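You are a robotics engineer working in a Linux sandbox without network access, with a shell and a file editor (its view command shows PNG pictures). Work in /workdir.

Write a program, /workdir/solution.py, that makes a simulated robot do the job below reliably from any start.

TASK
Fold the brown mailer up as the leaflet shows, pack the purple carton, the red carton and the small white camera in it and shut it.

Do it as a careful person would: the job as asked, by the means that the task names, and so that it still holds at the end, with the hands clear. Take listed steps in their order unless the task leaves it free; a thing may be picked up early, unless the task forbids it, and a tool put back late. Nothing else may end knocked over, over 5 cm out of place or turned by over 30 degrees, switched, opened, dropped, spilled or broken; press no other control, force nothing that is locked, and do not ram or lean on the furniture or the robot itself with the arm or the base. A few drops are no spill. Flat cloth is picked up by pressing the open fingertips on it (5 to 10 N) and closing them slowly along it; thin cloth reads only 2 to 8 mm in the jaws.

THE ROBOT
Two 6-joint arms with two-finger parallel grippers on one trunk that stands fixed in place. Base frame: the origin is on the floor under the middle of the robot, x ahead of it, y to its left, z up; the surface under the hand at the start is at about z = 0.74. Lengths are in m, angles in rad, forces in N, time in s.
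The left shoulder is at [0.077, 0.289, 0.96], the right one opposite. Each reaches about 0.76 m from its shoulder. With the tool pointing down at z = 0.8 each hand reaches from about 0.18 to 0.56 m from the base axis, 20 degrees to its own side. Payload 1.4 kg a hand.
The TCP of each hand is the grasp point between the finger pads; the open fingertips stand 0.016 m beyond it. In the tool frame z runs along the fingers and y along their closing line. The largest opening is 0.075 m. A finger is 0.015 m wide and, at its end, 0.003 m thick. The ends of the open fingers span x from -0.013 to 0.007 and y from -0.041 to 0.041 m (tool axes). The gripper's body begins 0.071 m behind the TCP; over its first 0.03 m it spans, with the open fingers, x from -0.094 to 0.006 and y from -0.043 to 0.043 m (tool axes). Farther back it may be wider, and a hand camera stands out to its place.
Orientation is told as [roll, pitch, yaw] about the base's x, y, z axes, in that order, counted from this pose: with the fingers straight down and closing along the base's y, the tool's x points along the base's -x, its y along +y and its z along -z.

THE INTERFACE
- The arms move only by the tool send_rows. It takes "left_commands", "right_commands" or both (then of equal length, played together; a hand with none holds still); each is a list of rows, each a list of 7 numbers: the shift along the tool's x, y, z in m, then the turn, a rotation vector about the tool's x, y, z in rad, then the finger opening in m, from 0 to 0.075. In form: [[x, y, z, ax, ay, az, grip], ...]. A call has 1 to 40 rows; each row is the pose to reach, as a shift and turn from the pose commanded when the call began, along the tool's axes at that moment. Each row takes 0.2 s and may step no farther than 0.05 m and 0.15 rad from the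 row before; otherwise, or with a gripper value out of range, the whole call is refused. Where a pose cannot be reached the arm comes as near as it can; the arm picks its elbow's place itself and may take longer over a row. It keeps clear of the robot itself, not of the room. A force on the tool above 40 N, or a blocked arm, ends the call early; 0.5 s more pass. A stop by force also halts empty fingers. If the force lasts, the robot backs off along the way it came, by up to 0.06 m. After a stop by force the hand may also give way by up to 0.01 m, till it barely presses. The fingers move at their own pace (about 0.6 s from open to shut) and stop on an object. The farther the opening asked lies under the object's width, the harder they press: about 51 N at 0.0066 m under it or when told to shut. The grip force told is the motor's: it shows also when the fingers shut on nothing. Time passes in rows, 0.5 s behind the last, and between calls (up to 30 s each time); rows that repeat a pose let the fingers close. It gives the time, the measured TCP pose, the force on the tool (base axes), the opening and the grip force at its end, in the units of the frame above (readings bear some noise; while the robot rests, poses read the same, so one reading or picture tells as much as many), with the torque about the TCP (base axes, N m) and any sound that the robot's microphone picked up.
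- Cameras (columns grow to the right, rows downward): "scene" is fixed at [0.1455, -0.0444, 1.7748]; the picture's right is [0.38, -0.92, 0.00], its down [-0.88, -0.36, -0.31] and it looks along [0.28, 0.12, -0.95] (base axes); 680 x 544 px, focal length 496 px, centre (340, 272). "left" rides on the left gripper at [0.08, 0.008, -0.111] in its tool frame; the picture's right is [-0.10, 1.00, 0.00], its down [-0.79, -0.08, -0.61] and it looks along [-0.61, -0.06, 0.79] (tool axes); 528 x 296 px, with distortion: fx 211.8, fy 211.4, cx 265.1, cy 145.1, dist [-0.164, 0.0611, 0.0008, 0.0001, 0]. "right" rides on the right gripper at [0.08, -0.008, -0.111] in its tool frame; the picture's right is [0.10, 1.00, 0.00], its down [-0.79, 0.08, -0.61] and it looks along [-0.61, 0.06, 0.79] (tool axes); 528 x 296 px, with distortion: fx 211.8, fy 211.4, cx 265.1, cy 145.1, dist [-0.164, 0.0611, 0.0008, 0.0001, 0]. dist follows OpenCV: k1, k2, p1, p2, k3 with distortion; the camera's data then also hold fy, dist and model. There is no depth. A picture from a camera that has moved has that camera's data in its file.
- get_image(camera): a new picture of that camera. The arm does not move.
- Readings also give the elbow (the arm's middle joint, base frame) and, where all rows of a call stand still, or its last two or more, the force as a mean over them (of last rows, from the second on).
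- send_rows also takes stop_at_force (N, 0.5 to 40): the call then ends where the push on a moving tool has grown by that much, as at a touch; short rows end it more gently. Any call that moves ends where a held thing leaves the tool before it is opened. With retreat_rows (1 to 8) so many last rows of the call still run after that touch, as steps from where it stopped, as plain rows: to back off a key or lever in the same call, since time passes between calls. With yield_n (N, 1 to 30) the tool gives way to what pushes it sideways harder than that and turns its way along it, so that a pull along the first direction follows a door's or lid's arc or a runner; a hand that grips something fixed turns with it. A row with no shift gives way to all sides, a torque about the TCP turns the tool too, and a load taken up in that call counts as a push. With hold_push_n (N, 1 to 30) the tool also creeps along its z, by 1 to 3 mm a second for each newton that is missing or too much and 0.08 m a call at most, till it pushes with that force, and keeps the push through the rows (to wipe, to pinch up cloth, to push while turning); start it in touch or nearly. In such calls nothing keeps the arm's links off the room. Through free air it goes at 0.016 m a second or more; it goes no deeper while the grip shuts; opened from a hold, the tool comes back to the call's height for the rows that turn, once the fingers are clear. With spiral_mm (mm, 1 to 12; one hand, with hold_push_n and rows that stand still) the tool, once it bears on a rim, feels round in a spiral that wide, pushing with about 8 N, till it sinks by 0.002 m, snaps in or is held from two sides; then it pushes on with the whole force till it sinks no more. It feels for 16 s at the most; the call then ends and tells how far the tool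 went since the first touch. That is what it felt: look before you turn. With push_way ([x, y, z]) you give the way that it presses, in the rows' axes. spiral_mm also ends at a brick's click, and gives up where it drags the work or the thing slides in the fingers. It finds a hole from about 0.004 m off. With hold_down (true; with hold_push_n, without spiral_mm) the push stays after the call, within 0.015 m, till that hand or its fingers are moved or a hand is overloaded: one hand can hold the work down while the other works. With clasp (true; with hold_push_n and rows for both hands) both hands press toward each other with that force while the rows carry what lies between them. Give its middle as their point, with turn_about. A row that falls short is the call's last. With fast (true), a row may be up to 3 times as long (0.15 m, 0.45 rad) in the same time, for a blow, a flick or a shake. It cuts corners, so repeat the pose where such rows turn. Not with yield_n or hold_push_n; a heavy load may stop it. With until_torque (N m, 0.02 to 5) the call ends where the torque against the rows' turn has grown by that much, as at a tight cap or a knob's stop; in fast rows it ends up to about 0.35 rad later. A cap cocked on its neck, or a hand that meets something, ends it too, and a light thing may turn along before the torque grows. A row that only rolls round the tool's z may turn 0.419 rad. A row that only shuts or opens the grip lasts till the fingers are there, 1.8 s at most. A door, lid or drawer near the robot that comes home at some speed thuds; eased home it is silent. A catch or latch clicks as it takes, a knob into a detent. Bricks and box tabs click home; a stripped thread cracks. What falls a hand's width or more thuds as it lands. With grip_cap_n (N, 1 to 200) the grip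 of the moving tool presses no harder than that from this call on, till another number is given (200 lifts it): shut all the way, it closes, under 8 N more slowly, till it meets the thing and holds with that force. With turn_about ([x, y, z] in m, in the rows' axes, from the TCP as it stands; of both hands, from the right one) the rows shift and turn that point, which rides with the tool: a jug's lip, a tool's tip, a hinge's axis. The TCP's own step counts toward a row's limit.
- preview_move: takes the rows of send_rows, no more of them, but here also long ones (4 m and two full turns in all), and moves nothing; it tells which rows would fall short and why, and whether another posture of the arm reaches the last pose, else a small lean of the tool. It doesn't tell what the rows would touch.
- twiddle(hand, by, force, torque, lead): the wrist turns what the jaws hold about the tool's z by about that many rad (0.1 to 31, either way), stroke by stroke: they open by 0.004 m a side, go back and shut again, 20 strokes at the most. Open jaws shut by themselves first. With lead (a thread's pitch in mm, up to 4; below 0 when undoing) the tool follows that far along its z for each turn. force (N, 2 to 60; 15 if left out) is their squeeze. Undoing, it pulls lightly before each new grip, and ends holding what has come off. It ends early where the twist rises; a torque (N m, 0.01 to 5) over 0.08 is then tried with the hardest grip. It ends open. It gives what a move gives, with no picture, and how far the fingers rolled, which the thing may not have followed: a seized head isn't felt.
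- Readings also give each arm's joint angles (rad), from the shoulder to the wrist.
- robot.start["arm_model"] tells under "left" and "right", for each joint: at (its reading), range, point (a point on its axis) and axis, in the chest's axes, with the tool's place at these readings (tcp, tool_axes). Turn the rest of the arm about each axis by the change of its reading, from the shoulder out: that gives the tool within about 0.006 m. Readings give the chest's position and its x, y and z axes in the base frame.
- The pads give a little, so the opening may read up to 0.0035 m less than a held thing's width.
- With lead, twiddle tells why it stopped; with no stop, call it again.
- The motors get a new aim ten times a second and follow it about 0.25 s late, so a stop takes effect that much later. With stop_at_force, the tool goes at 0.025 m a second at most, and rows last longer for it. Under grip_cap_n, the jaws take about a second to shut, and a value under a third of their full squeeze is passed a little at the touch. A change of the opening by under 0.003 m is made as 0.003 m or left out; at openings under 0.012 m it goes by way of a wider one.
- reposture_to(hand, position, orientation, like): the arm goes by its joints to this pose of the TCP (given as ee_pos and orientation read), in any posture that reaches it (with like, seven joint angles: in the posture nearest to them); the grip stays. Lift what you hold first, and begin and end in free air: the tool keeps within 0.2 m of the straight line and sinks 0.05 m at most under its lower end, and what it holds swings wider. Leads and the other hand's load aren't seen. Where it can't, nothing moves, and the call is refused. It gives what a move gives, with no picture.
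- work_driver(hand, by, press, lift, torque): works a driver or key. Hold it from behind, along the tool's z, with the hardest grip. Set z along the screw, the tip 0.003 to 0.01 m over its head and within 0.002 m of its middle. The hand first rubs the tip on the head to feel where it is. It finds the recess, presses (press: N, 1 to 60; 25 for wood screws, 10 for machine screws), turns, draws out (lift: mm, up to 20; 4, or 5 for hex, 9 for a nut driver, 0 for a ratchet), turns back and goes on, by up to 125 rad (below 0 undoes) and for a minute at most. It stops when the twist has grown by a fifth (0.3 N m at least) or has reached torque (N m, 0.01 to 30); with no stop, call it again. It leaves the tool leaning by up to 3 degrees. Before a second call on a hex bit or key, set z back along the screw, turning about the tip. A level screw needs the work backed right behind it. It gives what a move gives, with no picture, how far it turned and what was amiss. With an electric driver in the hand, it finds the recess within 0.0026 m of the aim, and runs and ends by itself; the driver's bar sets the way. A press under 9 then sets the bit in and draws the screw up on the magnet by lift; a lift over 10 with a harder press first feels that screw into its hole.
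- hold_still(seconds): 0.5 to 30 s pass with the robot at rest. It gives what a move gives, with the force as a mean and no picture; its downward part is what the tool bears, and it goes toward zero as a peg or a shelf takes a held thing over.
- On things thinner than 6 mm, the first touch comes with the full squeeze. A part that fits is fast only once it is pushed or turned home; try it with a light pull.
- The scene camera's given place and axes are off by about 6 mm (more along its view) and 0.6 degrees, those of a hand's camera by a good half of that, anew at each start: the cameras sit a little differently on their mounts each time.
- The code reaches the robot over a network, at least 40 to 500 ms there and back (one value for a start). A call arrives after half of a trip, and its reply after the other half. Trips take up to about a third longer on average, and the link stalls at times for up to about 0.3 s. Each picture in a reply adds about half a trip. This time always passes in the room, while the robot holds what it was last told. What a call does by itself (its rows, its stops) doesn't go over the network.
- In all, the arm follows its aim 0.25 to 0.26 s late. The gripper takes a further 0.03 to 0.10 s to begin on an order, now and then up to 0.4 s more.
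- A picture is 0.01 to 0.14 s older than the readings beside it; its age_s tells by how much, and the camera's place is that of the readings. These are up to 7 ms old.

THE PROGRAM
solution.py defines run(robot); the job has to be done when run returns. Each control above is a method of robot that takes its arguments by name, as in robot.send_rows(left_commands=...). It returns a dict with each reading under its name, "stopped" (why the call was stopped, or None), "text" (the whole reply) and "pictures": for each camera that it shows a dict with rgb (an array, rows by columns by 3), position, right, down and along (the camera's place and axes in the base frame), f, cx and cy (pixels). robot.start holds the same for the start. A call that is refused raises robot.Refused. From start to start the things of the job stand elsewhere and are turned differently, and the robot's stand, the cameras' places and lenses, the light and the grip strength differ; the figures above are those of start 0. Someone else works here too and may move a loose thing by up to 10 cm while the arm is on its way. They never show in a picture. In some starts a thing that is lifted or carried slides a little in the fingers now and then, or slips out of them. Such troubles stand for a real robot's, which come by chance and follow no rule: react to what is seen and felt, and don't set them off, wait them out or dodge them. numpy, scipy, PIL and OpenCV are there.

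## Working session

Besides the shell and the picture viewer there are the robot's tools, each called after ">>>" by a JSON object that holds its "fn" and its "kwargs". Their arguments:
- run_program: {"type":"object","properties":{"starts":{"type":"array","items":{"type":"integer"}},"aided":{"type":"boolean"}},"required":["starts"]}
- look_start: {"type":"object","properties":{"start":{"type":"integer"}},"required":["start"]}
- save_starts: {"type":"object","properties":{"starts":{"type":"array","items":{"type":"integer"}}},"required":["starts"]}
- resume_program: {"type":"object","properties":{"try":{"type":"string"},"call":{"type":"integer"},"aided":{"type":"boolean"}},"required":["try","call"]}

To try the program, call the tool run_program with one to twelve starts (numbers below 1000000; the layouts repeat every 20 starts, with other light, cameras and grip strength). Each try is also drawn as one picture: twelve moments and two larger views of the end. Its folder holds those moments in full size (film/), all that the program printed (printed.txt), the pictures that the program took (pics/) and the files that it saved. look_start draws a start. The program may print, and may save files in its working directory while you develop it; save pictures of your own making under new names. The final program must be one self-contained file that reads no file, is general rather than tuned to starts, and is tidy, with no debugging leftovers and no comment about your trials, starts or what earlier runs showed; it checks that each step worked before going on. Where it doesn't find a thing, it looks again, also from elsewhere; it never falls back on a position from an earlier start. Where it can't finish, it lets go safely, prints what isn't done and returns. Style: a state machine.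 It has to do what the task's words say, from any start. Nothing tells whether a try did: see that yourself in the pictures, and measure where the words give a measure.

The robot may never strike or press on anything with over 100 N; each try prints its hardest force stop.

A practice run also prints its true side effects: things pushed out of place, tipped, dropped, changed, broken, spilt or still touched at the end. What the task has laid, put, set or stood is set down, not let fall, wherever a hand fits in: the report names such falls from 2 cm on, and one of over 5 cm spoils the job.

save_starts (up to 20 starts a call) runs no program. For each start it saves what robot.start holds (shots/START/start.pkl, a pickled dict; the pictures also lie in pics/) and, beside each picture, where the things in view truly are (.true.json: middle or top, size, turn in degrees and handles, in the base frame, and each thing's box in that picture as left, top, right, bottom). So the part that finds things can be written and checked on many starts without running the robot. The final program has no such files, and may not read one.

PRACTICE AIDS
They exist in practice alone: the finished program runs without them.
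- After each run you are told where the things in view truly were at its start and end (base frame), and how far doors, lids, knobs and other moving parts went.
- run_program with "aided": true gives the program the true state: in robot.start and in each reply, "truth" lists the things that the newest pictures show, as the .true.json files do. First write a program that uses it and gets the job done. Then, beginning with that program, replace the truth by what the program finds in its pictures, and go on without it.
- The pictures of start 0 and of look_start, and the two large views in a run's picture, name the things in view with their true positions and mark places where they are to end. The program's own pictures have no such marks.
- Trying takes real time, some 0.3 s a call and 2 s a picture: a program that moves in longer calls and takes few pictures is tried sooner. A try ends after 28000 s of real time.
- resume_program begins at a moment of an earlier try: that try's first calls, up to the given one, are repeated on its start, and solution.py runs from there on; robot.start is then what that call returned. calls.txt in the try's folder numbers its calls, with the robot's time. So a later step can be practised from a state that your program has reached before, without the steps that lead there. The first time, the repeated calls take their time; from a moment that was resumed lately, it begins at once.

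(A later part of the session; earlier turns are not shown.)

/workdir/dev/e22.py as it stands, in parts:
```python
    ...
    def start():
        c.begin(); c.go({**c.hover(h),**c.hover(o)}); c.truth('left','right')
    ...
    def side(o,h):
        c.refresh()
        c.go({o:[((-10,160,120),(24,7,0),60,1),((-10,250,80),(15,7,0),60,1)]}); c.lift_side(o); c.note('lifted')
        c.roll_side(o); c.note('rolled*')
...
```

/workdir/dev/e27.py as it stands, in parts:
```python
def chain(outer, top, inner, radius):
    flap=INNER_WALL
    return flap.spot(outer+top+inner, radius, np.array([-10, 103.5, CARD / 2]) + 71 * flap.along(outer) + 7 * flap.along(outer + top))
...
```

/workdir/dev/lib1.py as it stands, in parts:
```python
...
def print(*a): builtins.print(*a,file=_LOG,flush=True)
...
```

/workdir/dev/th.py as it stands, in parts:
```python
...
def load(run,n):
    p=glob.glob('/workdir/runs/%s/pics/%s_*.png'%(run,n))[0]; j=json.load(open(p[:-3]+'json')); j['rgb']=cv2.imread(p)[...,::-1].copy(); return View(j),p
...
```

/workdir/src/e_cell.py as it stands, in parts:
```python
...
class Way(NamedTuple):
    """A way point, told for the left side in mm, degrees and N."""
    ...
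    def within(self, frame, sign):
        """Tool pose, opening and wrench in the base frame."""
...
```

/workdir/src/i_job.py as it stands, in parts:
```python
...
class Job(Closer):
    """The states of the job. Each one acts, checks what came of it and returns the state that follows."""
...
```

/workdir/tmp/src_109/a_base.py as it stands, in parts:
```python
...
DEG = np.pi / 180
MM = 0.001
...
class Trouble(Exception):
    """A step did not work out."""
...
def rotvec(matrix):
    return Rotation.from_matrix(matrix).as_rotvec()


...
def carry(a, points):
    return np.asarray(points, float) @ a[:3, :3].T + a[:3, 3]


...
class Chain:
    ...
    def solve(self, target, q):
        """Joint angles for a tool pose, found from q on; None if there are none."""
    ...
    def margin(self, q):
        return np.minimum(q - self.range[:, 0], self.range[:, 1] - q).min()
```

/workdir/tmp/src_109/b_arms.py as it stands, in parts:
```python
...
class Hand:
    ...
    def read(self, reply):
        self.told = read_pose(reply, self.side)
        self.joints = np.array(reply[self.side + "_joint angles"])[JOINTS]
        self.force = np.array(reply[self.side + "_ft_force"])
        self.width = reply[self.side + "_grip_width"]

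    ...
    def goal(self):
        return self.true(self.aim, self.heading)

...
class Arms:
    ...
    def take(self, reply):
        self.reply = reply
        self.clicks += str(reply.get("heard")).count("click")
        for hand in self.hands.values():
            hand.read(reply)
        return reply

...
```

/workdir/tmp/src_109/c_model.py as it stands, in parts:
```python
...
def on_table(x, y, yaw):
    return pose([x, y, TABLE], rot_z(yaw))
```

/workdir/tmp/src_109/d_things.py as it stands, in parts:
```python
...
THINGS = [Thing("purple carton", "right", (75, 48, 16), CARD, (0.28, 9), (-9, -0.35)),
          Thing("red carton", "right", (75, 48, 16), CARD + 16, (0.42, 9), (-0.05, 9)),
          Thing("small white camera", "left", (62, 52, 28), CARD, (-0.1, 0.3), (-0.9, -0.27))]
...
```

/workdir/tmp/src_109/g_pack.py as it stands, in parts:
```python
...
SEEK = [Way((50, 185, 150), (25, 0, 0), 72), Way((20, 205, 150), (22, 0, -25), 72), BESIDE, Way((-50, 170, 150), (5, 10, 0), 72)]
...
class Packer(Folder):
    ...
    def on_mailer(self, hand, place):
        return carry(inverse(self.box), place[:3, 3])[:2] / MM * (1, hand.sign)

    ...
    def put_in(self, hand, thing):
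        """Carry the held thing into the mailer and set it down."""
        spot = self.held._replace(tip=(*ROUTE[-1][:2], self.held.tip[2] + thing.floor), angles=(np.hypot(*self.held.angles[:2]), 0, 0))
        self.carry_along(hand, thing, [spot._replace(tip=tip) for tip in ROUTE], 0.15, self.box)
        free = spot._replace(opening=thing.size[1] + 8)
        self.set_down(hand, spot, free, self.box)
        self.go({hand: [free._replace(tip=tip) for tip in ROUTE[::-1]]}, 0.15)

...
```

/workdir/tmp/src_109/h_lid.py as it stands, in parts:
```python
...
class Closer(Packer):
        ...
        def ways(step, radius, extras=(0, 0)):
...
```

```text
truly, parts that move: brown mailer left front ear turns from 90 (shut) to 0 (open) degrees: -0 at the start, -16.5 to 164.8 on the way, 89.6 at the end; brown mailer left outer wall turns from 90 (shut) to 0 (open) degrees: 0 at the start, 0 to 90.4 on the way, 89.6 at the end; brown mailer left wall top turns from 90 (shut) to 0 (open) degrees: 0 at the start, -1.4 to 97.8 on the way, 92.7 at the end; brown mailer left inner wall turns from 90 (shut) to 0 (open) degrees: 0 at the start, 0 to 99.6 on the way, 86.7 at the end; brown mailer front wall turns from 90 (shut) to 0 (open) degrees: 0 at the start, 0 to 142.6 on the way, 89.3 at the end; brown mailer right front ear turns from 90 (shut) to 0 (open) degrees: -0 at the start, -16.5 to 163.7 on the way, 89.6 at the end; brown mailer right outer wall turns from 90 (shut) to 0 (open) degrees: 0 at the start, -0.1 to 90.5 on the way, 89.6 at the end; brown mailer right wall top turns from 90 (shut) to 0 (open) degrees: 0 at the start, -2.9 to 93.6 on the way, 90.5 at the end
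The mailer is folded up, packed and shut.

start 2009: the program ran to its end; ended at 774 s after 511 calls; force stops 0; side effects: none; picture: runs/110_start2009/film.png
truly, at the start (base frame, m): brown mailer middle [0.437, -0.04, 0.741], turned -84.0 degrees; purple carton middle [0.578, -0.237, 0.748], turned -86.0 degrees; brown mailer inside top [0.441, -0.039, 0.743], turned -84.0 degrees; red carton middle [0.672, -0.231, 0.748], turned -88.0 degrees; small white camera middle [0.602, 0.203, 0.754], turned -58.0 degrees; brown mailer right front ear middle [0.356, -0.177, 0.741], turned to -0.0 degrees (shut 90.0, open 0.0); brown mailer right outer wall middle [0.452, -0.178, 0.741], turned to 0.0 degrees (shut 90.0, open 0.0); brown mailer right wall top middle [0.456, -0.216, 0.741], turned to 0.0 degrees (shut 90.0, open 0.0); brown mailer right inner wall middle [0.46, -0.254, 0.741], turned to 0.0 degrees (shut 90.0, open 0.0); brown mailer front wall middle [0.341, -0.05, 0.741], turned to 0.0 degrees (shut 90.0, open 0.0); brown mailer left front ear middle [0.329, 0.077, 0.741], turned to -0.0 degrees (shut 90.0, open 0.0); folded red t-shirt middle [0.403, -0.408, 0.771], turned -89.0 degrees; brown mailer right back ear middle [0.546, -0.156, 0.741], turned to 0.0 degrees (shut 90.0, open 0.0); travel bottle middle [0.545, -0.32, 0.782], turned -115.0 degrees; folded yellow t-shirt middle [0.401, -0.405, 0.75], turned -91.0 degrees; brown mailer left outer wall middle [0.423, 0.099, 0.741], turned to 0.0 degrees (shut 90.0, open 0.0)
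truly, at the end (base frame, m): brown mailer right wall top middle [0.395, -0.112, 0.813], turned to 89.5 degrees (shut 90.0, open 0.0); brown mailer left wall top middle [0.407, 0.088, 0.812], turned to 93.1 degrees (shut 90.0, open 0.0); brown mailer right outer wall middle [0.394, -0.116, 0.777], turned to 89.6 degrees (shut 90.0, open 0.0); brown mailer right lid wing middle [0.396, -0.103, 0.784], turned to 91.6 degrees (shut 90.0, open 0.0); brown mailer right inner wall middle [0.395, -0.109, 0.778], turned to 89.9 degrees (shut 90.0, open 0.0); brown mailer left outer wall middle [0.407, 0.091, 0.777], turned to 89.6 degrees (shut 90.0, open 0.0); brown mailer left lid wing middle [0.407, 0.079, 0.784], turned to 90.9 degrees (shut 90.0, open 0.0); brown mailer left inner wall middle [0.407, 0.084, 0.777], turned to 86.3 degrees (shut 90.0, open 0.0); brown mailer lid middle [0.401, -0.012, 0.81], turned to 91.2 degrees (shut 90.0, open 0.0); brown mailer front wall middle [0.339, -0.009, 0.777], turned to 89.3 degrees (shut 90.0, open 0.0); brown mailer tuck flap middle [0.342, -0.009, 0.776], turned to 88.5 degrees (shut 90.0, open 0.0); brown mailer back wall middle [0.461, -0.016, 0.777], turned to 91.0 degrees (shut 90.0, open 0.0); travel bottle middle [0.545, -0.32, 0.782], turned -115.0 degrees; folded red t-shirt middle [0.403, -0.408, 0.771], turned -89.0 degrees; folded yellow t-shirt middle [0.401, -0.405, 0.75], turned -91.0 degrees; teal t-shirt middle [0.424, 0.393, 0.775], its own corners (two of the hem, then the upper outer ends) [[0.417, 0.466, 0.746], [0.401, 0.438, 0.745], [0.44, 0.334, 0.748], [0.384, 0.489, 0.745]], the middle of its top edge [0.44, 0.442, 0.788], 20% lying open
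truly, parts that move: brown mailer right front ear turns from 90 (shut) to 0 (open) degrees: -0 at the start, -8.7 to 164.1 on the way, 89.6 at the end; brown mailer right outer wall turns from 90 (shut) to 0 (open) degrees: 0 at the start, 0 to 90.3 on the way, 89.6 at the end; brown mailer right wall top turns from 90 (shut) to 0 (open) degrees: 0 at the start, -2.4 to 91.7 on the way, 89.5 at the end; brown mailer right inner wall turns from 90 (shut) to 0 (open) degrees: 0 at the start, 0 to 110.8 on the way, 89.9 at the end; brown mailer front wall turns from 90 (shut) to 0 (open) degrees: 0 at the start, 0 to 139.2 on the way, 89.3 at the end; brown mailer left front ear turns from 90 (shut) to 0 (open) degrees: -0 at the start, -8.7 to 165 on the way, 89.6 at the end; brown mailer right back ear turns from 90 (shut) to 0 (open) degrees: 0 at the start, 0 to 172 on the way, 89.6 at the end; brown mailer left outer wall turns from 90 (shut) to 0 (open) degrees: 0 at the start, 0 to 90.4 on the way, 89.6 at the end
The mailer is folded up, packed and shut.

start 2010: the program ran to its end; ended at 874 s after 542 calls; force stops 0; side effects: none; picture: runs/110_start2010/film.png
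truly, at the start (base frame, m): brown mailer middle [0.421, 0.022, 0.741], turned -91.0 degrees; purple carton middle [0.52, -0.195, 0.748], turned -90.0 degrees; brown mailer inside top [0.425, 0.021, 0.743], turned -91.0 degrees; red carton middle [0.671, -0.187, 0.748], turned -92.0 degrees; small white camera middle [0.561, 0.281, 0.754], turned -73.0 degrees; brown mailer left front ear middle [0.327, 0.15, 0.741], turned to -0.0 degrees (shut 90.0, open 0.0); brown mailer right inner wall middle [0.418, -0.195, 0.741], turned to 0.0 degrees (shut 90.0, open 0.0); brown mailer left wall top middle [0.423, 0.199, 0.741], turned to 0.0 degrees (shut 90.0, open 0.0); brown mailer right wall top middle [0.418, -0.156, 0.741], turned to 0.0 degrees (shut 90.0, open 0.0); brown mailer left outer wall middle [0.422, 0.16, 0.741], turned to 0.0 degrees (shut 90.0, open 0.0); brown mailer right front ear middle [0.323, -0.105, 0.741], turned to -0.0 degrees (shut 90.0, open 0.0); brown mailer left inner wall middle [0.423, 0.238, 0.741], turned to 0.0 degrees (shut 90.0, open 0.0); brown mailer right outer wall middle [0.419, -0.117, 0.741], turned to 0.0 degrees (shut 90.0, open 0.0); travel bottle middle [0.495, -0.27, 0.782], turned -115.0 degrees; folded red t-shirt middle [0.353, -0.358, 0.771], turned -89.0 degrees; folded yellow t-shirt middle [0.351, -0.355, 0.75], turned -91.0 degrees
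truly, at the end (base frame, m): brown mailer right wall top middle [0.411, -0.109, 0.813], turned to 88.3 degrees (shut 90.0, open 0.0); brown mailer left wall top middle [0.419, 0.091, 0.813], turned to 88.1 degrees (shut 90.0, open 0.0); brown mailer right front ear middle [0.377, -0.108, 0.776], turned to 89.6 degrees (shut 90.0, open 0.0); brown mailer right outer wall middle [0.411, -0.113, 0.777], turned to 89.6 degrees (shut 90.0, open 0.0); brown mailer right lid wing middle [0.412, -0.1, 0.784], turned to 91.9 degrees (shut 90.0, open 0.0); brown mailer right inner wall middle [0.411, -0.106, 0.778], turned to 91.2 degrees (shut 90.0, open 0.0); brown mailer left outer wall middle [0.419, 0.094, 0.777], turned to 89.6 degrees (shut 90.0, open 0.0); brown mailer left lid wing middle [0.419, 0.081, 0.784], turned to 92.7 degrees (shut 90.0, open 0.0); brown mailer left inner wall middle [0.418, 0.087, 0.778], turned to 91.4 degrees (shut 90.0, open 0.0); brown mailer lid middle [0.415, -0.009, 0.81], turned to 91.2 degrees (shut 90.0, open 0.0); brown mailer front wall middle [0.353, -0.007, 0.777], turned to 89.3 degrees (shut 90.0, open 0.0); brown mailer tuck flap middle [0.356, -0.007, 0.776], turned to 88.5 degrees (shut 90.0, open 0.0); travel bottle middle [0.495, -0.27, 0.782], turned -115.0 degrees; brown mailer back wall middle [0.476, -0.012, 0.777], turned to 91.0 degrees (shut 90.0, open 0.0); folded red t-shirt middle [0.353, -0.358, 0.771], turned -89.0 degrees; folded yellow t-shirt middle [0.351, -0.355, 0.75], turned -91.0 degrees
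truly, parts that move: brown mailer left front ear turns from 90 (shut) to 0 (open) degrees: -0 at the start, -7.3 to 164.4 on the way, 89.6 at the end; brown mailer right inner wall turns from 90 (shut) to 0 (open) degrees: 0 at the start, 0 to 108.9 on the way, 91.2 at the end; brown mailer left wall top turns from 90 (shut) to 0 (open) degrees: 0 at the start, -1.4 to 90.2 on the way, 88.1 at the end; brown mailer right wall top turns from 90 (shut) to 0 (open) degrees: 0 at the start, -1.1 to 98.1 on the way, 88.3 at the end; brown mailer left outer wall turns from 90 (shut) to 0 (open) degrees: 0 at the start, -0.1 to 90.5 on the way, 89.6 at the end; brown mailer right front ear turns from 90 (shut) to 0 (open) degrees: -0 at the start, -7.3 to 165.5 on the way, 89.6 at the end; brown mailer left inner wall turns from 90 (shut) to 0 (open) degrees: 0 at the start, 0 to 111 on the way, 91.4 at the end; brown mailer right outer wall turns from 90 (shut) to 0 (open) degrees: 0 at the start, -1 to 90.4 on the way, 89.6 at the end
While trying to keep the front and back walls upright: the ear of the front wall is not held.
The mailer is folded up, packed and shut.

start 2012: the program ran to its end; ended at 1022 s after 555 calls; force stops 0; side effects: none; picture: runs/110_start2012/film.png
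truly, at the start (base frame, m): brown mailer middle [0.276, 0.034, 0.741], turned -101.0 degrees; purple carton middle [0.47, -0.195, 0.748], turned -90.0 degrees; brown mailer inside top [0.28, 0.034, 0.743], turned -101.0 degrees; red carton middle [0.577, -0.168, 0.748], turned -112.0 degrees; small white camera middle [0.454, 0.241, 0.754], turned -90.0 degrees; brown mailer left outer wall middle [0.303, 0.171, 0.741], turned to 0.0 degrees (shut 90.0, open 0.0); brown mailer left wall top middle [0.31, 0.209, 0.741], turned to 0.0 degrees (shut 90.0, open 0.0); brown mailer left back ear middle [0.394, 0.141, 0.741], turned to 0.0 degrees (shut 90.0, open 0.0); folded red t-shirt middle [0.303, -0.358, 0.771], turned -89.0 degrees; brown mailer left front ear middle [0.206, 0.178, 0.741], turned to -0.0 degrees (shut 90.0, open 0.0); brown mailer left inner wall middle [0.317, 0.246, 0.741], turned to 0.0 degrees (shut 90.0, open 0.0); brown mailer back wall middle [0.371, 0.016, 0.741], turned to -0.0 degrees (shut 90.0, open 0.0); folded yellow t-shirt middle [0.301, -0.355, 0.75], turned -91.0 degrees; brown mailer front wall middle [0.181, 0.053, 0.741], turned to 0.0 degrees (shut 90.0, open 0.0); travel bottle middle [0.445, -0.386, 0.782], turned -90.0 degrees; brown mailer left lid wing middle [0.488, 0.113, 0.741], turned to 0.0 degrees (shut 90.0, open 0.0)
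truly, at the end (base frame, m): brown mailer right wall top middle [0.404, -0.091, 0.813], turned to 87.5 degrees (shut 90.0, open 0.0); brown mailer left wall top middle [0.408, 0.109, 0.813], turned to 89.6 degrees (shut 90.0, open 0.0); brown mailer right front ear middle [0.37, -0.091, 0.776], turned to 89.6 degrees (shut 90.0, open 0.0); brown mailer right outer wall middle [0.404, -0.095, 0.777], turned to 89.6 degrees (shut 90.0, open 0.0); brown mailer right lid wing middle [0.405, -0.082, 0.784], turned to 92.2 degrees (shut 90.0, open 0.0); brown mailer right inner wall middle [0.404, -0.088, 0.778], turned to 92.0 degrees (shut 90.0, open 0.0); brown mailer left outer wall middle [0.408, 0.112, 0.777], turned to 89.6 degrees (shut 90.0, open 0.0); brown mailer left lid wing middle [0.409, 0.101, 0.784], turned to 90.5 degrees (shut 90.0, open 0.0); brown mailer left inner wall middle [0.408, 0.105, 0.778], turned to 89.8 degrees (shut 90.0, open 0.0); brown mailer lid middle [0.406, 0.009, 0.81], turned to 91.3 degrees (shut 90.0, open 0.0); travel bottle middle [0.445, -0.27, 0.782], turned -115.0 degrees; brown mailer front wall middle [0.344, 0.01, 0.777], turned to 89.4 degrees (shut 90.0, open 0.0); brown mailer tuck flap middle [0.347, 0.01, 0.776], turned to 88.3 degrees (shut 90.0, open 0.0); brown mailer back wall middle [0.467, 0.007, 0.777], turned to 90.9 degrees (shut 90.0, open 0.0); travel bottle middle [0.503, -0.27, 0.782], turned -90.0 degrees; travel bottle middle [0.445, -0.328, 0.782], turned -65.0 degrees
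truly, parts that move: brown mailer left outer wall turns from 90 (shut) to 0 (open) degrees: 0 at the start, -0.5 to 90.5 on the way, 89.6 at the end; brown mailer left wall top turns from 90 (shut) to 0 (open) degrees: 0 at the start, -2.9 to 98.4 on the way, 89.6 at the end; brown mailer left back ear turns from 90 (shut) to 0 (open) degrees: 0 at the start, 0 to 172 on the way, 89.6 at the end; brown mailer left front ear turns from 90 (shut) to 0 (open) degrees: -0 at the start, -5.5 to 165 on the way, 89.6 at the end; brown mailer left inner wall turns from 90 (shut) to 0 (open) degrees: 0 at the start, 0 to 109.1 on the way, 89.8 at the end; brown mailer back wall turns from 90 (shut) to 0 (open) degrees: -0 at the start, -0 to 92.2 on the way, 90.9 at the end; brown mailer front wall turns from 90 (shut) to 0 (open) degrees: 0 at the start, 0 to 137.6 on the way, 89.4 at the end; brown mailer left lid wing turns from 90 (shut) to 0 (open) degrees: 0 at the start, -0.3 to 172 on the way, 90.5 at the end
The mailer is folded up, packed and shut.

start 2013: the program ran to its end; ended at 751 s after 481 calls; force stops 0; side effects: none; picture: runs/110_start2013/film.png
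truly, at the start (base frame, m): brown mailer middle [0.321, 0.004, 0.741], turned -93.0 degrees; purple carton middle [0.47, -0.195, 0.748], turned -90.0 degrees; brown mailer inside top [0.325, 0.004, 0.743], turned -93.0 degrees; red carton middle [0.61, -0.164, 0.748], turned -67.0 degrees; small white camera middle [0.448, 0.221, 0.754], turned -95.0 degrees; brown mailer right wall top middle [0.31, -0.174, 0.741], turned to 0.0 degrees (shut 90.0, open 0.0); brown mailer right outer wall middle [0.312, -0.135, 0.741], turned to 0.0 degrees (shut 90.0, open 0.0); brown mailer right inner wall middle [0.308, -0.212, 0.741], turned to 0.0 degrees (shut 90.0, open 0.0); brown mailer right back ear middle [0.409, -0.129, 0.741], turned to 0.0 degrees (shut 90.0, open 0.0); travel bottle middle [0.445, -0.27, 0.782], turned -115.0 degrees; brown mailer left outer wall middle [0.329, 0.143, 0.741], turned to 0.0 degrees (shut 90.0, open 0.0); travel bottle middle [0.503, -0.27, 0.782], turned -90.0 degrees; brown mailer left wall top middle [0.331, 0.181, 0.741], turned to 0.0 degrees (shut 90.0, open 0.0); travel bottle middle [0.445, -0.328, 0.782], turned -65.0 degrees; brown mailer right front ear middle [0.218, -0.118, 0.741], turned to -0.0 degrees (shut 90.0, open 0.0); brown mailer left front ear middle [0.233, 0.137, 0.741], turned to -0.0 degrees (shut 90.0, open 0.0)
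truly, at the end (base frame, m): brown mailer right wall top middle [0.397, -0.104, 0.813], turned to 89.7 degrees (shut 90.0, open 0.0); brown mailer left wall top middle [0.406, 0.096, 0.813], turned to 87.9 degrees (shut 90.0, open 0.0); brown mailer right front ear middle [0.363, -0.103, 0.776], turned to 89.6 degrees (shut 90.0, open 0.0); brown mailer right lid wing middle [0.398, -0.096, 0.784], turned to 89.4 degrees (shut 90.0, open 0.0); brown mailer right outer wall middle [0.397, -0.108, 0.777], turned to 89.6 degrees (shut 90.0, open 0.0); brown mailer left outer wall middle [0.406, 0.099, 0.777], turned to 89.6 degrees (shut 90.0, open 0.0); brown mailer left lid wing middle [0.407, 0.087, 0.784], turned to 92.4 degrees (shut 90.0, open 0.0); brown mailer right inner wall middle [0.397, -0.1, 0.778], turned to 89.8 degrees (shut 90.0, open 0.0); brown mailer left inner wall middle [0.406, 0.092, 0.778], turned to 91.5 degrees (shut 90.0, open 0.0); brown mailer lid middle [0.402, -0.004, 0.81], turned to 91.2 degrees (shut 90.0, open 0.0); travel bottle middle [0.445, -0.27, 0.782], turned -115.0 degrees; brown mailer front wall middle [0.34, -0.001, 0.777], turned to 89.3 degrees (shut 90.0, open 0.0); brown mailer tuck flap middle [0.343, -0.001, 0.776], turned to 88.5 degrees (shut 90.0, open 0.0); brown mailer back wall middle [0.462, -0.007, 0.777], turned to 91.1 degrees (shut 90.0, open 0.0); travel bottle middle [0.503, -0.27, 0.782], turned -90.0 degrees; travel bottle middle [0.445, -0.328, 0.782], turned -65.0 degrees
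truly, parts that move: brown mailer right wall top turns from 90 (shut) to 0 (open) degrees: 0 at the start, -1.7 to 97.7 on the way, 89.7 at the end; brown mailer right outer wall turns from 90 (shut) to 0 (open) degrees: 0 at the start, -0.7 to 90.4 on the way, 89.6 at the end; brown mailer right inner wall turns from 90 (shut) to 0 (open) degrees: 0 at the start, 0 to 105.6 on the way, 89.8 at the end; brown mailer right back ear turns from 90 (shut) to 0 (open) degrees: 0 at the start, 0 to 172 on the way, 89.6 at the end; brown mailer left outer wall turns from 90 (shut) to 0 (open) degrees: 0 at the start, -0.1 to 90.5 on the way, 89.6 at the end; brown mailer left wall top turns from 90 (shut) to 0 (open) degrees: 0 at the start, -0.8 to 90.7 on the way, 87.9 at the end; brown mailer right front ear turns from 90 (shut) to 0 (open) degrees: -0 at the start, -10.3 to 164.7 on the way, 89.6 at the end; brown mailer left front ear turns from 90 (shut) to 0 (open) degrees: -0 at the start, -10.3 to 164.3 on the way, 89.6 at the end
The mailer is folded up, packed and shut.

start 2015: the program ran to its end; ended at 785 s after 508 calls; force stops 0; side effects: none; picture: runs/110_start2015/film.png
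truly, at the start (base frame, m): brown mailer middle [0.322, 0.05, 0.741], turned -83.0 degrees; purple carton middle [0.524, -0.128, 0.748], turned -77.0 degrees; brown mailer inside top [0.326, 0.051, 0.743], turned -83.0 degrees; red carton middle [0.654, -0.136, 0.748], turned -81.0 degrees; small white camera middle [0.489, 0.3, 0.754], turned -80.0 degrees; brown mailer right wall top middle [0.344, -0.126, 0.741], turned to 0.0 degrees (shut 90.0, open 0.0); brown mailer left outer wall middle [0.306, 0.189, 0.741], turned to 0.0 degrees (shut 90.0, open 0.0); brown mailer right outer wall middle [0.339, -0.088, 0.741], turned to 0.0 degrees (shut 90.0, open 0.0); brown mailer right inner wall middle [0.348, -0.164, 0.741], turned to 0.0 degrees (shut 90.0, open 0.0); brown mailer left wall top middle [0.301, 0.227, 0.741], turned to 0.0 degrees (shut 90.0, open 0.0); brown mailer left back ear middle [0.402, 0.189, 0.741], turned to 0.0 degrees (shut 90.0, open 0.0); brown mailer right front ear middle [0.243, -0.088, 0.741], turned to -0.0 degrees (shut 90.0, open 0.0); brown mailer left inner wall middle [0.297, 0.265, 0.741], turned to 0.0 degrees (shut 90.0, open 0.0); brown mailer left front ear middle [0.212, 0.166, 0.741], turned to -0.0 degrees (shut 90.0, open 0.0); brown mailer right back ear middle [0.433, -0.065, 0.741], turned to 0.0 degrees (shut 90.0, open 0.0); brown mailer back wall middle [0.419, 0.062, 0.741], turned to -0.0 degrees (shut 90.0, open 0.0)
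truly, at the end (base frame, m): brown mailer left wall top middle [0.39, 0.11, 0.813], turned to 89.3 degrees (shut 90.0, open 0.0); brown mailer right wall top middle [0.385, -0.09, 0.812], turned to 93.1 degrees (shut 90.0, open 0.0); brown mailer left outer wall middle [0.39, 0.113, 0.777], turned to 89.6 degrees (shut 90.0, open 0.0); brown mailer left lid wing middle [0.391, 0.101, 0.784], turned to 91.5 degrees (shut 90.0, open 0.0); brown mailer right outer wall middle [0.385, -0.094, 0.777], turned to 89.6 degrees (shut 90.0, open 0.0); brown mailer right lid wing middle [0.386, -0.082, 0.784], turned to 90.8 degrees (shut 90.0, open 0.0); brown mailer left inner wall middle [0.39, 0.106, 0.778], turned to 90.1 degrees (shut 90.0, open 0.0); brown mailer right inner wall middle [0.385, -0.087, 0.777], turned to 86.3 degrees (shut 90.0, open 0.0); brown mailer lid middle [0.388, 0.01, 0.81], turned to 91.1 degrees (shut 90.0, open 0.0); brown mailer front wall middle [0.326, 0.011, 0.777], turned to 89.3 degrees (shut 90.0, open 0.0); brown mailer tuck flap middle [0.329, 0.011, 0.776], turned to 88.5 degrees (shut 90.0, open 0.0); folded red t-shirt middle [0.353, -0.308, 0.771], turned -89.0 degrees; travel bottle middle [0.495, -0.22, 0.782], turned -115.0 degrees; folded yellow t-shirt middle [0.351, -0.305, 0.75], turned -91.0 degrees; brown mailer back wall middle [0.448, 0.008, 0.777], turned to 91.1 degrees (shut 90.0, open 0.0); travel bottle middle [0.495, -0.278, 0.782], turned -65.0 degrees
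truly, parts that move: brown mailer right wall top turns from 90 (shut) to 0 (open) degrees: 0 at the start, -1.3 to 97.8 on the way, 93.1 at the end; brown mailer left outer wall turns from 90 (shut) to 0 (open) degrees: 0 at the start, -2.3 to 90.5 on the way, 89.6 at the end; brown mailer right outer wall turns from 90 (shut) to 0 (open) degrees: 0 at the start, 0 to 90.4 on the way, 89.6 at the end; brown mailer right inner wall turns from 90 (shut) to 0 (open) degrees: 0 at the start, 0 to 98.2 on the way, 86.3 at the end; brown mailer left wall top turns from 90 (shut) to 0 (open) degrees: 0 at the start, -2.7 to 92.9 on the way, 89.3 at the end; brown mailer left back ear turns from 90 (shut) to 0 (open) degrees: 0 at the start, 0 to 172 on the way, 89.6 at the end; brown mailer right front ear turns from 90 (shut) to 0 (open) degrees: -0 at the start, -8.4 to 164.2 on the way, 89.6 at the end; brown mailer left inner wall turns from 90 (shut) to 0 (open) degrees: 0 at the start, 0 to 113.7 on the way, 90.1 at the end
The mailer is folded up, packed and shut.

start 2016: the program ran to its end; ended at 819 s after 496 calls; force stops 0; side effects: none; picture: runs/110_start2016/film.png
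truly, at the start (base frame, m): brown mailer middle [0.357, 0.079, 0.741], turned -91.0 degrees; purple carton middle [0.481, -0.14, 0.748], turned -76.0 degrees; brown mailer inside top [0.361, 0.079, 0.743], turned -91.0 degrees; red carton middle [0.599, -0.141, 0.748], turned -76.0 degrees; small white camera middle [0.5, 0.323, 0.754], turned -99.0 degrees; brown mailer left front ear middle [0.265, 0.209, 0.741], turned to -0.0 degrees (shut 90.0, open 0.0); brown mailer front wall middle [0.26, 0.082, 0.741], turned to 0.0 degrees (shut 90.0, open 0.0); brown mailer left outer wall middle [0.36, 0.218, 0.741], turned to 0.0 degrees (shut 90.0, open 0.0); folded red t-shirt middle [0.303, -0.308, 0.771], turned -89.0 degrees; brown mailer left wall top middle [0.361, 0.257, 0.741], turned to 0.0 degrees (shut 90.0, open 0.0); folded yellow t-shirt middle [0.301, -0.305, 0.75], turned -91.0 degrees; brown mailer left inner wall middle [0.362, 0.295, 0.741], turned to 0.0 degrees (shut 90.0, open 0.0); brown mailer left back ear middle [0.456, 0.204, 0.741], turned to 0.0 degrees (shut 90.0, open 0.0); brown mailer back wall middle [0.454, 0.077, 0.741], turned to -0.0 degrees (shut 90.0, open 0.0); travel bottle middle [0.445, -0.336, 0.782], turned -90.0 degrees; brown mailer right front ear middle [0.258, -0.046, 0.741], turned to -0.0 degrees (shut 90.0, open 0.0)
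truly, at the end (base frame, m): brown mailer right wall top middle [0.402, -0.099, 0.813], turned to 89.4 degrees (shut 90.0, open 0.0); brown mailer left wall top middle [0.405, 0.101, 0.813], turned to 89.9 degrees (shut 90.0, open 0.0); brown mailer right front ear middle [0.368, -0.099, 0.776], turned to 89.5 degrees (shut 90.0, open 0.0); brown mailer right outer wall middle [0.402, -0.102, 0.777], turned to 89.6 degrees (shut 90.0, open 0.0); brown mailer right lid wing middle [0.403, -0.091, 0.784], turned to 90.1 degrees (shut 90.0, open 0.0); brown mailer left outer wall middle [0.405, 0.105, 0.777], turned to 89.6 degrees (shut 90.0, open 0.0); brown mailer right inner wall middle [0.402, -0.095, 0.778], turned to 90.0 degrees (shut 90.0, open 0.0); brown mailer left lid wing middle [0.406, 0.092, 0.784], turned to 93.1 degrees (shut 90.0, open 0.0); brown mailer left inner wall middle [0.405, 0.097, 0.778], turned to 89.5 degrees (shut 90.0, open 0.0); travel bottle middle [0.445, -0.22, 0.782], turned -115.0 degrees; brown mailer lid middle [0.404, 0.001, 0.81], turned to 91.2 degrees (shut 90.0, open 0.0); brown mailer front wall middle [0.342, 0.002, 0.777], turned to 89.3 degrees (shut 90.0, open 0.0); brown mailer tuck flap middle [0.345, 0.002, 0.776], turned to 88.5 degrees (shut 90.0, open 0.0); travel bottle middle [0.445, -0.278, 0.782], turned -65.0 degrees; travel bottle middle [0.503, -0.22, 0.782], turned -90.0 degrees; folded red t-shirt middle [0.303, -0.308, 0.771], turned -89.0 degrees
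truly, parts that move: brown mailer left front ear turns from 90 (shut) to 0 (open) degrees: -0 at the start, -10 to 165.4 on the way, 89.6 at the end; brown mailer front wall turns from 90 (shut) to 0 (open) degrees: 0 at the start, 0 to 139.8 on the way, 89.3 at the end; brown mailer left outer wall turns from 90 (shut) to 0 (open) degrees: 0 at the start, -2 to 90.5 on the way, 89.6 at the end; brown mailer left wall top turns from 90 (shut) to 0 (open) degrees: 0 at the start, -0.4 to 93 on the way, 89.9 at the end; brown mailer left inner wall turns from 90 (shut) to 0 (open) degrees: 0 at the start, 0 to 114.9 on the way, 89.5 at the end; brown mailer left back ear turns from 90 (shut) to 0 (open) degrees: 0 at the start, 0 to 172 on the way, 89.7 at the end; brown mailer back wall turns from 90 (shut) to 0 (open) degrees: -0 at the start, -0 to 92.2 on the way, 91 at the end; brown mailer right front ear turns from 90 (shut) to 0 (open) degrees: -0 at the start, -10 to 165 on the way, 89.5 at the end
The mailer is folded up, packed and shut.

start 2017: the program ran to its end; ended at 939 s after 687 calls; force stops 0; side effects: none; picture: runs/110_start2017/film.png
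truly, at the start (base frame, m): brown mailer middle [0.34, 0.06, 0.741], turned -99.0 degrees; purple carton middle [0.474, -0.17, 0.748], turned -87.0 degrees; brown mailer inside top [0.344, 0.059, 0.743], turned -99.0 degrees; red carton middle [0.587, -0.169, 0.748], turned -86.0 degrees; small white camera middle [0.489, 0.29, 0.754], turned -110.0 degrees; folded red t-shirt middle [0.303, -0.358, 0.771], turned -89.0 degrees; folded yellow t-shirt middle [0.301, -0.355, 0.75], turned -91.0 degrees; brown mailer left front ear middle [0.266, 0.201, 0.741], turned to -0.0 degrees (shut 90.0, open 0.0); brown mailer left outer wall middle [0.362, 0.197, 0.741], turned to 0.0 degrees (shut 90.0, open 0.0); travel bottle middle [0.445, -0.386, 0.782], turned -90.0 degrees; brown mailer front wall middle [0.244, 0.075, 0.741], turned to 0.0 degrees (shut 90.0, open 0.0); brown mailer left wall top middle [0.368, 0.235, 0.741], turned to 0.0 degrees (shut 90.0, open 0.0); travel bottle middle [0.445, -0.328, 0.782], turned -65.0 degrees; brown mailer left inner wall middle [0.374, 0.273, 0.741], turned to 0.0 degrees (shut 90.0, open 0.0); brown mailer left back ear middle [0.455, 0.17, 0.741], turned to 0.0 degrees (shut 90.0, open 0.0); brown mailer back wall middle [0.436, 0.044, 0.741], turned to -0.0 degrees (shut 90.0, open 0.0)
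truly, at the end (base frame, m): brown mailer middle [0.411, 0.011, 0.741], turned -90.0 degrees; purple carton middle [0.414, -0.023, 0.751], turned -90.0 degrees; brown mailer inside top [0.415, 0.011, 0.743], turned -90.0 degrees; red carton middle [0.416, -0.021, 0.767], turned -89.0 degrees; small white camera middle [0.36, 0.209, 0.754], turned -90.0 degrees; brown mailer right wall top middle [0.41, -0.089, 0.813], turned to 88.7 degrees (shut 90.0, open 0.0); brown mailer right lid wing middle [0.448, -0.08, 0.874], turned to 92.0 degrees (shut 90.0, open 0.0); brown mailer right front ear middle [0.377, -0.089, 0.775], turned to 89.6 degrees (shut 90.0, open 0.0); brown mailer right outer wall middle [0.41, -0.092, 0.777], turned to 89.6 degrees (shut 90.0, open 0.0); brown mailer left wall top middle [0.411, 0.111, 0.812], turned to 90.4 degrees (shut 90.0, open 0.0); brown mailer right inner wall middle [0.41, -0.085, 0.778], turned to 90.7 degrees (shut 90.0, open 0.0); brown mailer left lid wing middle [0.449, 0.099, 0.874], turned to 97.6 degrees (shut 90.0, open 0.0); brown mailer left front ear middle [0.377, 0.111, 0.775], turned to 89.6 degrees (shut 90.0, open 0.0); travel bottle middle [0.445, -0.27, 0.782], turned -115.0 degrees; brown mailer left outer wall middle [0.411, 0.115, 0.777], turned to 89.6 degrees (shut 90.0, open 0.0); brown mailer left inner wall middle [0.411, 0.107, 0.777], turned to 89.0 degrees (shut 90.0, open 0.0)
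truly, parts that move: brown mailer left front ear turns from 90 (shut) to 0 (open) degrees: -0 at the start, -10.4 to 165.3 on the way, 89.6 at the end; brown mailer left outer wall turns from 90 (shut) to 0 (open) degrees: 0 at the start, -0.2 to 90.5 on the way, 89.6 at the end; brown mailer front wall turns from 90 (shut) to 0 (open) degrees: 0 at the start, 0 to 140 on the way, 90.6 at the end; brown mailer left wall top turns from 90 (shut) to 0 (open) degrees: 0 at the start, -0.6 to 93 on the way, 90.4 at the end; brown mailer left inner wall turns from 90 (shut) to 0 (open) degrees: 0 at the start, 0 to 110.6 on the way, 89 at the end; brown mailer left back ear turns from 90 (shut) to 0 (open) degrees: 0 at the start, 0 to 172 on the way, 89.7 at the end; brown mailer back wall turns from 90 (shut) to 0 (open) degrees: -0 at the start, -0 to 92.2 on the way, 89.3 at the end; brown mailer right wall top turns from 90 (shut) to 0 (open) degrees: 0 at the start, -0.7 to 97.7 on the way, 88.7 at the end
While trying to pick up a thing that is to be packed: a thing has slipped out of the fingers.
It has not been possible to pick up a thing that is to be packed. Not done: pack the small white camera, shut the lid.

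start 2018: the program ran to its end; ended at 996 s after 526 calls; force stops 0; side effects: none; picture: runs/110_start2018/film.png
truly, at the start (base frame, m): brown mailer middle [0.331, 0.048, 0.741], turned -103.0 degrees; purple carton middle [0.534, -0.193, 0.748], turned -85.0 degrees; brown mailer inside top [0.335, 0.047, 0.743], turned -103.0 degrees; red carton middle [0.655, -0.176, 0.748], turned -56.0 degrees; small white camera middle [0.554, 0.25, 0.754], turned -124.0 degrees; brown mailer left front ear middle [0.267, 0.194, 0.741], turned to -0.0 degrees (shut 90.0, open 0.0); folded red t-shirt middle [0.353, -0.358, 0.771], turned -89.0 degrees; brown mailer left outer wall middle [0.362, 0.183, 0.741], turned to 0.0 degrees (shut 90.0, open 0.0); brown mailer left wall top middle [0.371, 0.221, 0.741], turned to 0.0 degrees (shut 90.0, open 0.0); brown mailer front wall middle [0.237, 0.07, 0.741], turned to 0.0 degrees (shut 90.0, open 0.0); folded yellow t-shirt middle [0.351, -0.355, 0.75], turned -91.0 degrees; brown mailer left inner wall middle [0.38, 0.259, 0.741], turned to 0.0 degrees (shut 90.0, open 0.0); travel bottle middle [0.495, -0.386, 0.782], turned -90.0 degrees; brown mailer left back ear middle [0.453, 0.151, 0.741], turned to 0.0 degrees (shut 90.0, open 0.0); brown mailer back wall middle [0.426, 0.026, 0.741], turned to -0.0 degrees (shut 90.0, open 0.0); travel bottle middle [0.495, -0.328, 0.782], turned -65.0 degrees
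truly, at the end (base frame, m): brown mailer right wall top middle [0.403, -0.103, 0.812], turned to 92.6 degrees (shut 90.0, open 0.0); brown mailer left wall top middle [0.411, 0.097, 0.812], turned to 91.3 degrees (shut 90.0, open 0.0); brown mailer right front ear middle [0.368, -0.102, 0.776], turned to 89.7 degrees (shut 90.0, open 0.0); brown mailer right outer wall middle [0.402, -0.107, 0.777], turned to 89.6 degrees (shut 90.0, open 0.0); brown mailer right lid wing middle [0.404, -0.095, 0.784], turned to 90.3 degrees (shut 90.0, open 0.0); brown mailer left outer wall middle [0.411, 0.1, 0.777], turned to 89.6 degrees (shut 90.0, open 0.0); brown mailer left lid wing middle [0.412, 0.089, 0.784], turned to 90.3 degrees (shut 90.0, open 0.0); brown mailer right inner wall middle [0.403, -0.099, 0.777], turned to 86.8 degrees (shut 90.0, open 0.0); brown mailer left inner wall middle [0.411, 0.093, 0.777], turned to 88.1 degrees (shut 90.0, open 0.0); brown mailer lid middle [0.407, -0.003, 0.81], turned to 91.2 degrees (shut 90.0, open 0.0); brown mailer front wall middle [0.345, -0.001, 0.777], turned to 89.3 degrees (shut 90.0, open 0.0); brown mailer tuck flap middle [0.348, -0.001, 0.776], turned to 88.4 degrees (shut 90.0, open 0.0); travel bottle middle [0.495, -0.27, 0.782], turned -115.0 degrees; brown mailer back wall middle [0.468, -0.006, 0.777], turned to 91.0 degrees (shut 90.0, open 0.0); folded red t-shirt middle [0.353, -0.358, 0.771], turned -89.0 degrees; folded yellow t-shirt middle [0.351, -0.355, 0.75], turned -91.0 degrees
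truly, parts that move: brown mailer left front ear turns from 90 (shut) to 0 (open) degrees: -0 at the start, -9.2 to 164.8 on the way, 89.5 at the end; brown mailer left outer wall turns from 90 (shut) to 0 (open) degrees: 0 at the start, -1.8 to 90.5 on the way, 89.6 at the end; brown mailer left wall top turns from 90 (shut) to 0 (open) degrees: 0 at the start, -2 to 93.6 on the way, 91.3 at the end; brown mailer front wall turns from 90 (shut) to 0 (open) degrees: 0 at the start, 0 to 139.5 on the way, 89.3 at the end; brown mailer left inner wall turns from 90 (shut) to 0 (open) degrees: 0 at the start, 0 to 111.3 on the way, 88.1 at the end; brown mailer left back ear turns from 90 (shut) to 0 (open) degrees: 0 at the start, 0 to 172 on the way, 89.6 at the end; brown mailer back wall turns from 90 (shut) to 0 (open) degrees: -0 at the start, -0 to 92.2 on the way, 91 at the end; brown mailer right wall top turns from 90 (shut) to 0 (open) degrees: 0 at the start, -3.2 to 97.9 on the way, 92.6 at the end
The mailer is folded up, packed and shut.

start 2019: the program ran to its end; ended at 1100 s after 553 calls; force stops 0; side effects: none; picture: runs/110_start2019/film.png
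truly, at the start (base frame, m): brown mailer middle [0.269, 0.058, 0.741], turned -73.0 degrees; purple carton middle [0.475, -0.112, 0.748], turned -65.0 degrees; brown mailer inside top [0.273, 0.059, 0.743], turned -73.0 degrees; red carton middle [0.609, -0.111, 0.748], turned -96.0 degrees; small white camera middle [0.472, 0.323, 0.754], turned -99.0 degrees; brown mailer left back ear middle [0.322, 0.208, 0.741], turned to 0.0 degrees (shut 90.0, open 0.0); brown mailer back wall middle [0.362, 0.087, 0.741], turned to -0.0 degrees (shut 90.0, open 0.0); brown mailer left outer wall middle [0.228, 0.19, 0.741], turned to 0.0 degrees (shut 90.0, open 0.0); brown mailer left wall top middle [0.216, 0.227, 0.741], turned to 0.0 degrees (shut 90.0, open 0.0); folded red t-shirt middle [0.303, -0.308, 0.771], turned -89.0 degrees; brown mailer left lid wing middle [0.418, 0.228, 0.741], turned to 0.0 degrees (shut 90.0, open 0.0); brown mailer lid middle [0.453, 0.115, 0.741], turned to -0.0 degrees (shut 90.0, open 0.0); brown mailer left inner wall middle [0.205, 0.264, 0.741], turned to 0.0 degrees (shut 90.0, open 0.0); brown mailer front wall middle [0.177, 0.029, 0.741], turned to 0.0 degrees (shut 90.0, open 0.0); folded yellow t-shirt middle [0.301, -0.305, 0.75], turned -91.0 degrees; travel bottle middle [0.445, -0.336, 0.782], turned -90.0 degrees
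truly, at the end (base frame, m): brown mailer middle [0.386, -0.002, 0.741], turned -92.0 degrees; brown mailer right wall top middle [0.382, -0.102, 0.813], turned to 89.0 degrees (shut 90.0, open 0.0); brown mailer left wall top middle [0.389, 0.098, 0.813], turned to 86.8 degrees (shut 90.0, open 0.0); brown mailer right front ear middle [0.348, -0.101, 0.776], turned to 89.5 degrees (shut 90.0, open 0.0); brown mailer right outer wall middle [0.382, -0.106, 0.777], turned to 89.6 degrees (shut 90.0, open 0.0); brown mailer right lid wing middle [0.383, -0.093, 0.784], turned to 92.0 degrees (shut 90.0, open 0.0); brown mailer left outer wall middle [0.389, 0.101, 0.777], turned to 89.6 degrees (shut 90.0, open 0.0); brown mailer left lid wing middle [0.39, 0.089, 0.784], turned to 91.7 degrees (shut 90.0, open 0.0); brown mailer right inner wall middle [0.382, -0.098, 0.778], turned to 90.4 degrees (shut 90.0, open 0.0); brown mailer left inner wall middle [0.389, 0.094, 0.778], turned to 92.6 degrees (shut 90.0, open 0.0); travel bottle middle [0.445, -0.22, 0.782], turned -115.0 degrees; brown mailer lid middle [0.386, -0.002, 0.81], turned to 91.2 degrees (shut 90.0, open 0.0); brown mailer front wall middle [0.324, 0.0, 0.777], turned to 89.3 degrees (shut 90.0, open 0.0); brown mailer tuck flap middle [0.327, 0.0, 0.776], turned to 88.4 degrees (shut 90.0, open 0.0); folded red t-shirt middle [0.303, -0.308, 0.771], turned -89.0 degrees; travel bottle middle [0.445, -0.278, 0.782], turned -65.0 degrees
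truly, parts that move: brown mailer left back ear turns from 90 (shut) to 0 (open) degrees: 0 at the start, 0 to 172 on the way, 89.6 at the end; brown mailer back wall turns from 90 (shut) to 0 (open) degrees: -0 at the start, -0 to 92.2 on the way, 91 at the end; brown mailer left outer wall turns from 90 (shut) to 0 (open) degrees: 0 at the start, -2 to 90.7 on the way, 89.6 at the end; brown mailer left wall top turns from 90 (shut) to 0 (open) degrees: 0 at the start, -0.4 to 90.5 on the way, 86.8 at the end; brown mailer left lid wing turns from 90 (shut) to 0 (open) degrees: 0 at the start, -5.4 to 172 on the way, 91.7 at the end; brown mailer lid turns from 90 (shut) to 0 (open) degrees: -0 at the start, -10 to 91.2 on the way, 91.2 at the end; brown mailer left inner wall turns from 90 (shut) to 0 (open) degrees: 0 at the start, 0 to 127.1 on the way, 92.6 at the end; brown mailer front wall turns from 90 (shut) to 0 (open) degrees: 0 at the start, 0 to 140.1 on the way, 89.3 at the end
solution.py:633: RuntimeWarning: overflow encountered in divide
  room = np.minimum(cv2.distanceTransform(1 - blocked, cv2.DIST_L2, 3) * cell / MM, 99)
While trying to pick up a thing that is to be packed: a thing has slipped out of the fingers.
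The mailer is folded up, packed and shut.
```

```bash
cd /workdir; tail -42 runs/110_start2017/calls.txt | awk '{printf "%s", substr($4,1,1)}'; echo; ls shots | head -30 | tr '\n' ' '; N=$(ls runs/110_start2017/pics/*.png | sed 's/.*\///;s/_.*//' | sort -n | tail -6 | tr '\n' ',' | sed 's/,$//'); python3 dev/th.py 110_start2017:2:0.011:$N; ls dev | tr '\n' ' '; nproc
```

```text
ssgsgsgsgsgssssssssssgsgsgsgsgssssssssrsrs
0 1 10 11 12 13 14 15 16 17 18 19 2 3 4 5 6 7 8 9 711 [0.204 0.221 0.883] (array([0.361, 0.206]), -1) 1.0
722 [0.331 0.207 0.967] (array([0.626, 0.212]), 9) 0.59
724 [0.318 0.258 0.979] (array([0.626, 0.205]), 0) 0.62
726 [0.247 0.203 0.922] (array([0.367, 0.203]), 12) 0.58
728 [0.27  0.211 1.002] (array([0.361, 0.205]), 1) 0.81
730 [0.206 0.213 0.883] (array([0.361, 0.204]), 0) 1.0
c.sh dbg.py e1.py e10.py e11.py e12.py e13.py e14.py e15.py e16.py e17.py e18.py e19.py e2.py e20.py e21.py e22.py e23.py e24.py e25.py e26.py e27.py e28.py e29.py e3.py e30.py e31.py e32.py e33.py e34.py e35.py e36.py e37.py e38.py e39.py e4.py e40.py e41.py e5.py e6.py e7.py e8.py e9.py ed.py f.sh fin.py fitflat.py g.sh go.py grasps.py k.sh k2.py l.sh layouts.py ld.py lib0.py lib1.py lk.py mailer.py mk.sh mont.py p.sh pk.py pk2.py q.sh r1.py r2.py r3.py r4.py rep.py s.sh sag.py st.py th.py top.py v.sh vb.py vd.py vis.py vo.py 2
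```

View /workdir/tmp/a.png

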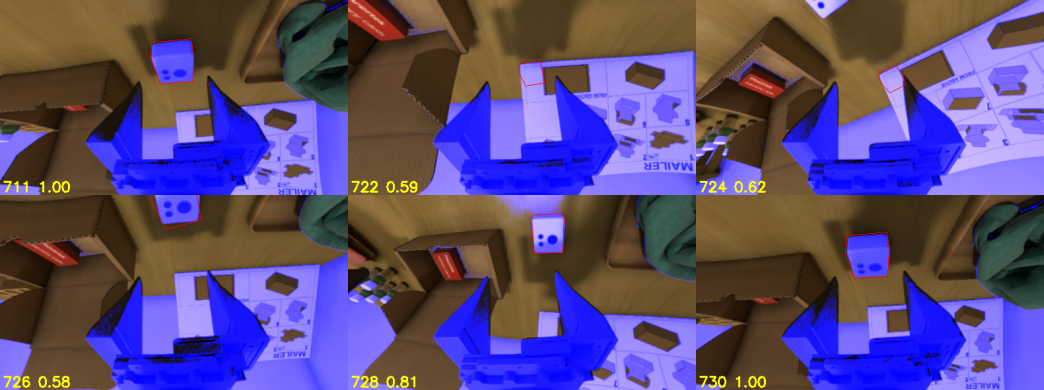

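```bash
cd /workdir; cat > dev/loop.py <<'E'
# offline: does picking come to an end from any place?  loop.py seed n
import sys,glob,pickle,time,types
exec(''.join(open(f).read() for f in sorted(glob.glob('/workdir/src/*.py'))))
rng=np.random.default_rng(int(sys.argv[1]))
class Fake(Job):
    def go(s,ways,speed=.2,frame=None,**o):
        frame=s.box if frame is None else frame
        for h,pts in ways.items():
            for p in pts:
                t=Way(*p).within(frame,h.sign)[0]; q=h.chain.solve(t,h.aim)
                if q is None or h.chain.margin(q-h.offset)<.04: raise Trouble('unreachable in '+sys._getframe(1).f_code.co_name+'/'+sys._getframe(2).f_code.co_name)
                h.aim=h.joints=q-h.offset
    def noisy(s,b): return on_table(*(s.T+b+rng.normal(0,(.001,.001,.01))))
    def find(s,h,t): s.go({h:[SEEK[0]]}); return s.noisy(s.b1)
    def still_there(s,h,t,p): return s.noisy(s.b2)
    def pinch(s,h,*a): h.width=s.thing.size[1]*MM
    def set_down(s,h,spot,free,frame): s.go({h:[spot,free]},frame=frame); s.T=np.r_[frame[:2,3],rotvec(frame[:3,:3])[2]]-s.b2+rng.normal(0,(.002,.002,.02)); s.log+='L(%d)'%s.on_mailer(h,frame)[0]
    def drag(s,h,t,place,goal):
        Job.drag(s,h,t,place,goal); g=carry(s.box,(goal[0]*MM,h.sign*goal[1]*MM,0))[:2]
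        s.T=np.r_[s.T[:2]+(g-s.T[:2])*rng.uniform(.8,1)+rng.normal(0,.003,2),np.clip(s.T[2]+rng.normal(0,.12),-1.5,1.5)]; s.log+='D(%d)'%goal[0]
tally=Counter(); t0=time.time()
for i in range(int(sys.argv[2])):
    if time.time()-t0>480: break
    c=Fake(types.SimpleNamespace(start=pickle.load(open('/workdir/shots/%d/start.pkl'%rng.integers(20),'rb'))))
    c.lane=rng.uniform(-.07,.13); c.box=on_table(.405+rng.normal(.004,.007),np.clip(-.005,c.lane-.02,c.lane+.02)+rng.normal(0,.005),rng.normal(0,2*DEG))
    c.thing=THINGS[rng.integers(1,3)]; h=c.arms.hands[c.thing.side]; h.offset=rng.normal(0,.015,6)
    u,v,yaw=rng.uniform(-110,260),rng.uniform(138,255),np.clip(rng.normal(0,22),-85,85)
    c.T=np.r_[carry(c.box,(u*MM,h.sign*v*MM,0))[:2],yaw*DEG]; c.b1=rng.normal((.004,0,0),(.003,.003,.03)); c.b2=rng.normal(0,(.002,.002,.02)); c.log=''
    for n in range(12):
        try:
            if c.take(h,c.thing): c.put_in(h,c.thing); break
            c.log+='.'
        except Trouble as e: c.log+='T'; why=str(e)
    else: n=99
    tally[n]+=1
    if n>3: print(h.side[0],'lane %.0f box %.0f %.0f | u%.0f v%.0f yaw%.0f'%(c.lane/MM,*c.box[:2,3]/MM,u,v,yaw),c.log[:46],why if 'T' in c.log else '',flush=True)
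print(sorted(tally.items()),round(time.time()-t0))
E
export OMP_NUM_THREADS=1 OPENBLAS_NUM_THREADS=1; python3 dev/loop.py 1 100 > tmp/l1.txt & python3 dev/loop.py 2 100 > tmp/l2.txt; wait; cat tmp/l1.txt tmp/l2.txt
```

```text
[(0, 28), (1, 46), (2, 22), (3, 4)] 36
[(0, 34), (1, 49), (2, 13), (3, 4)] 32
```

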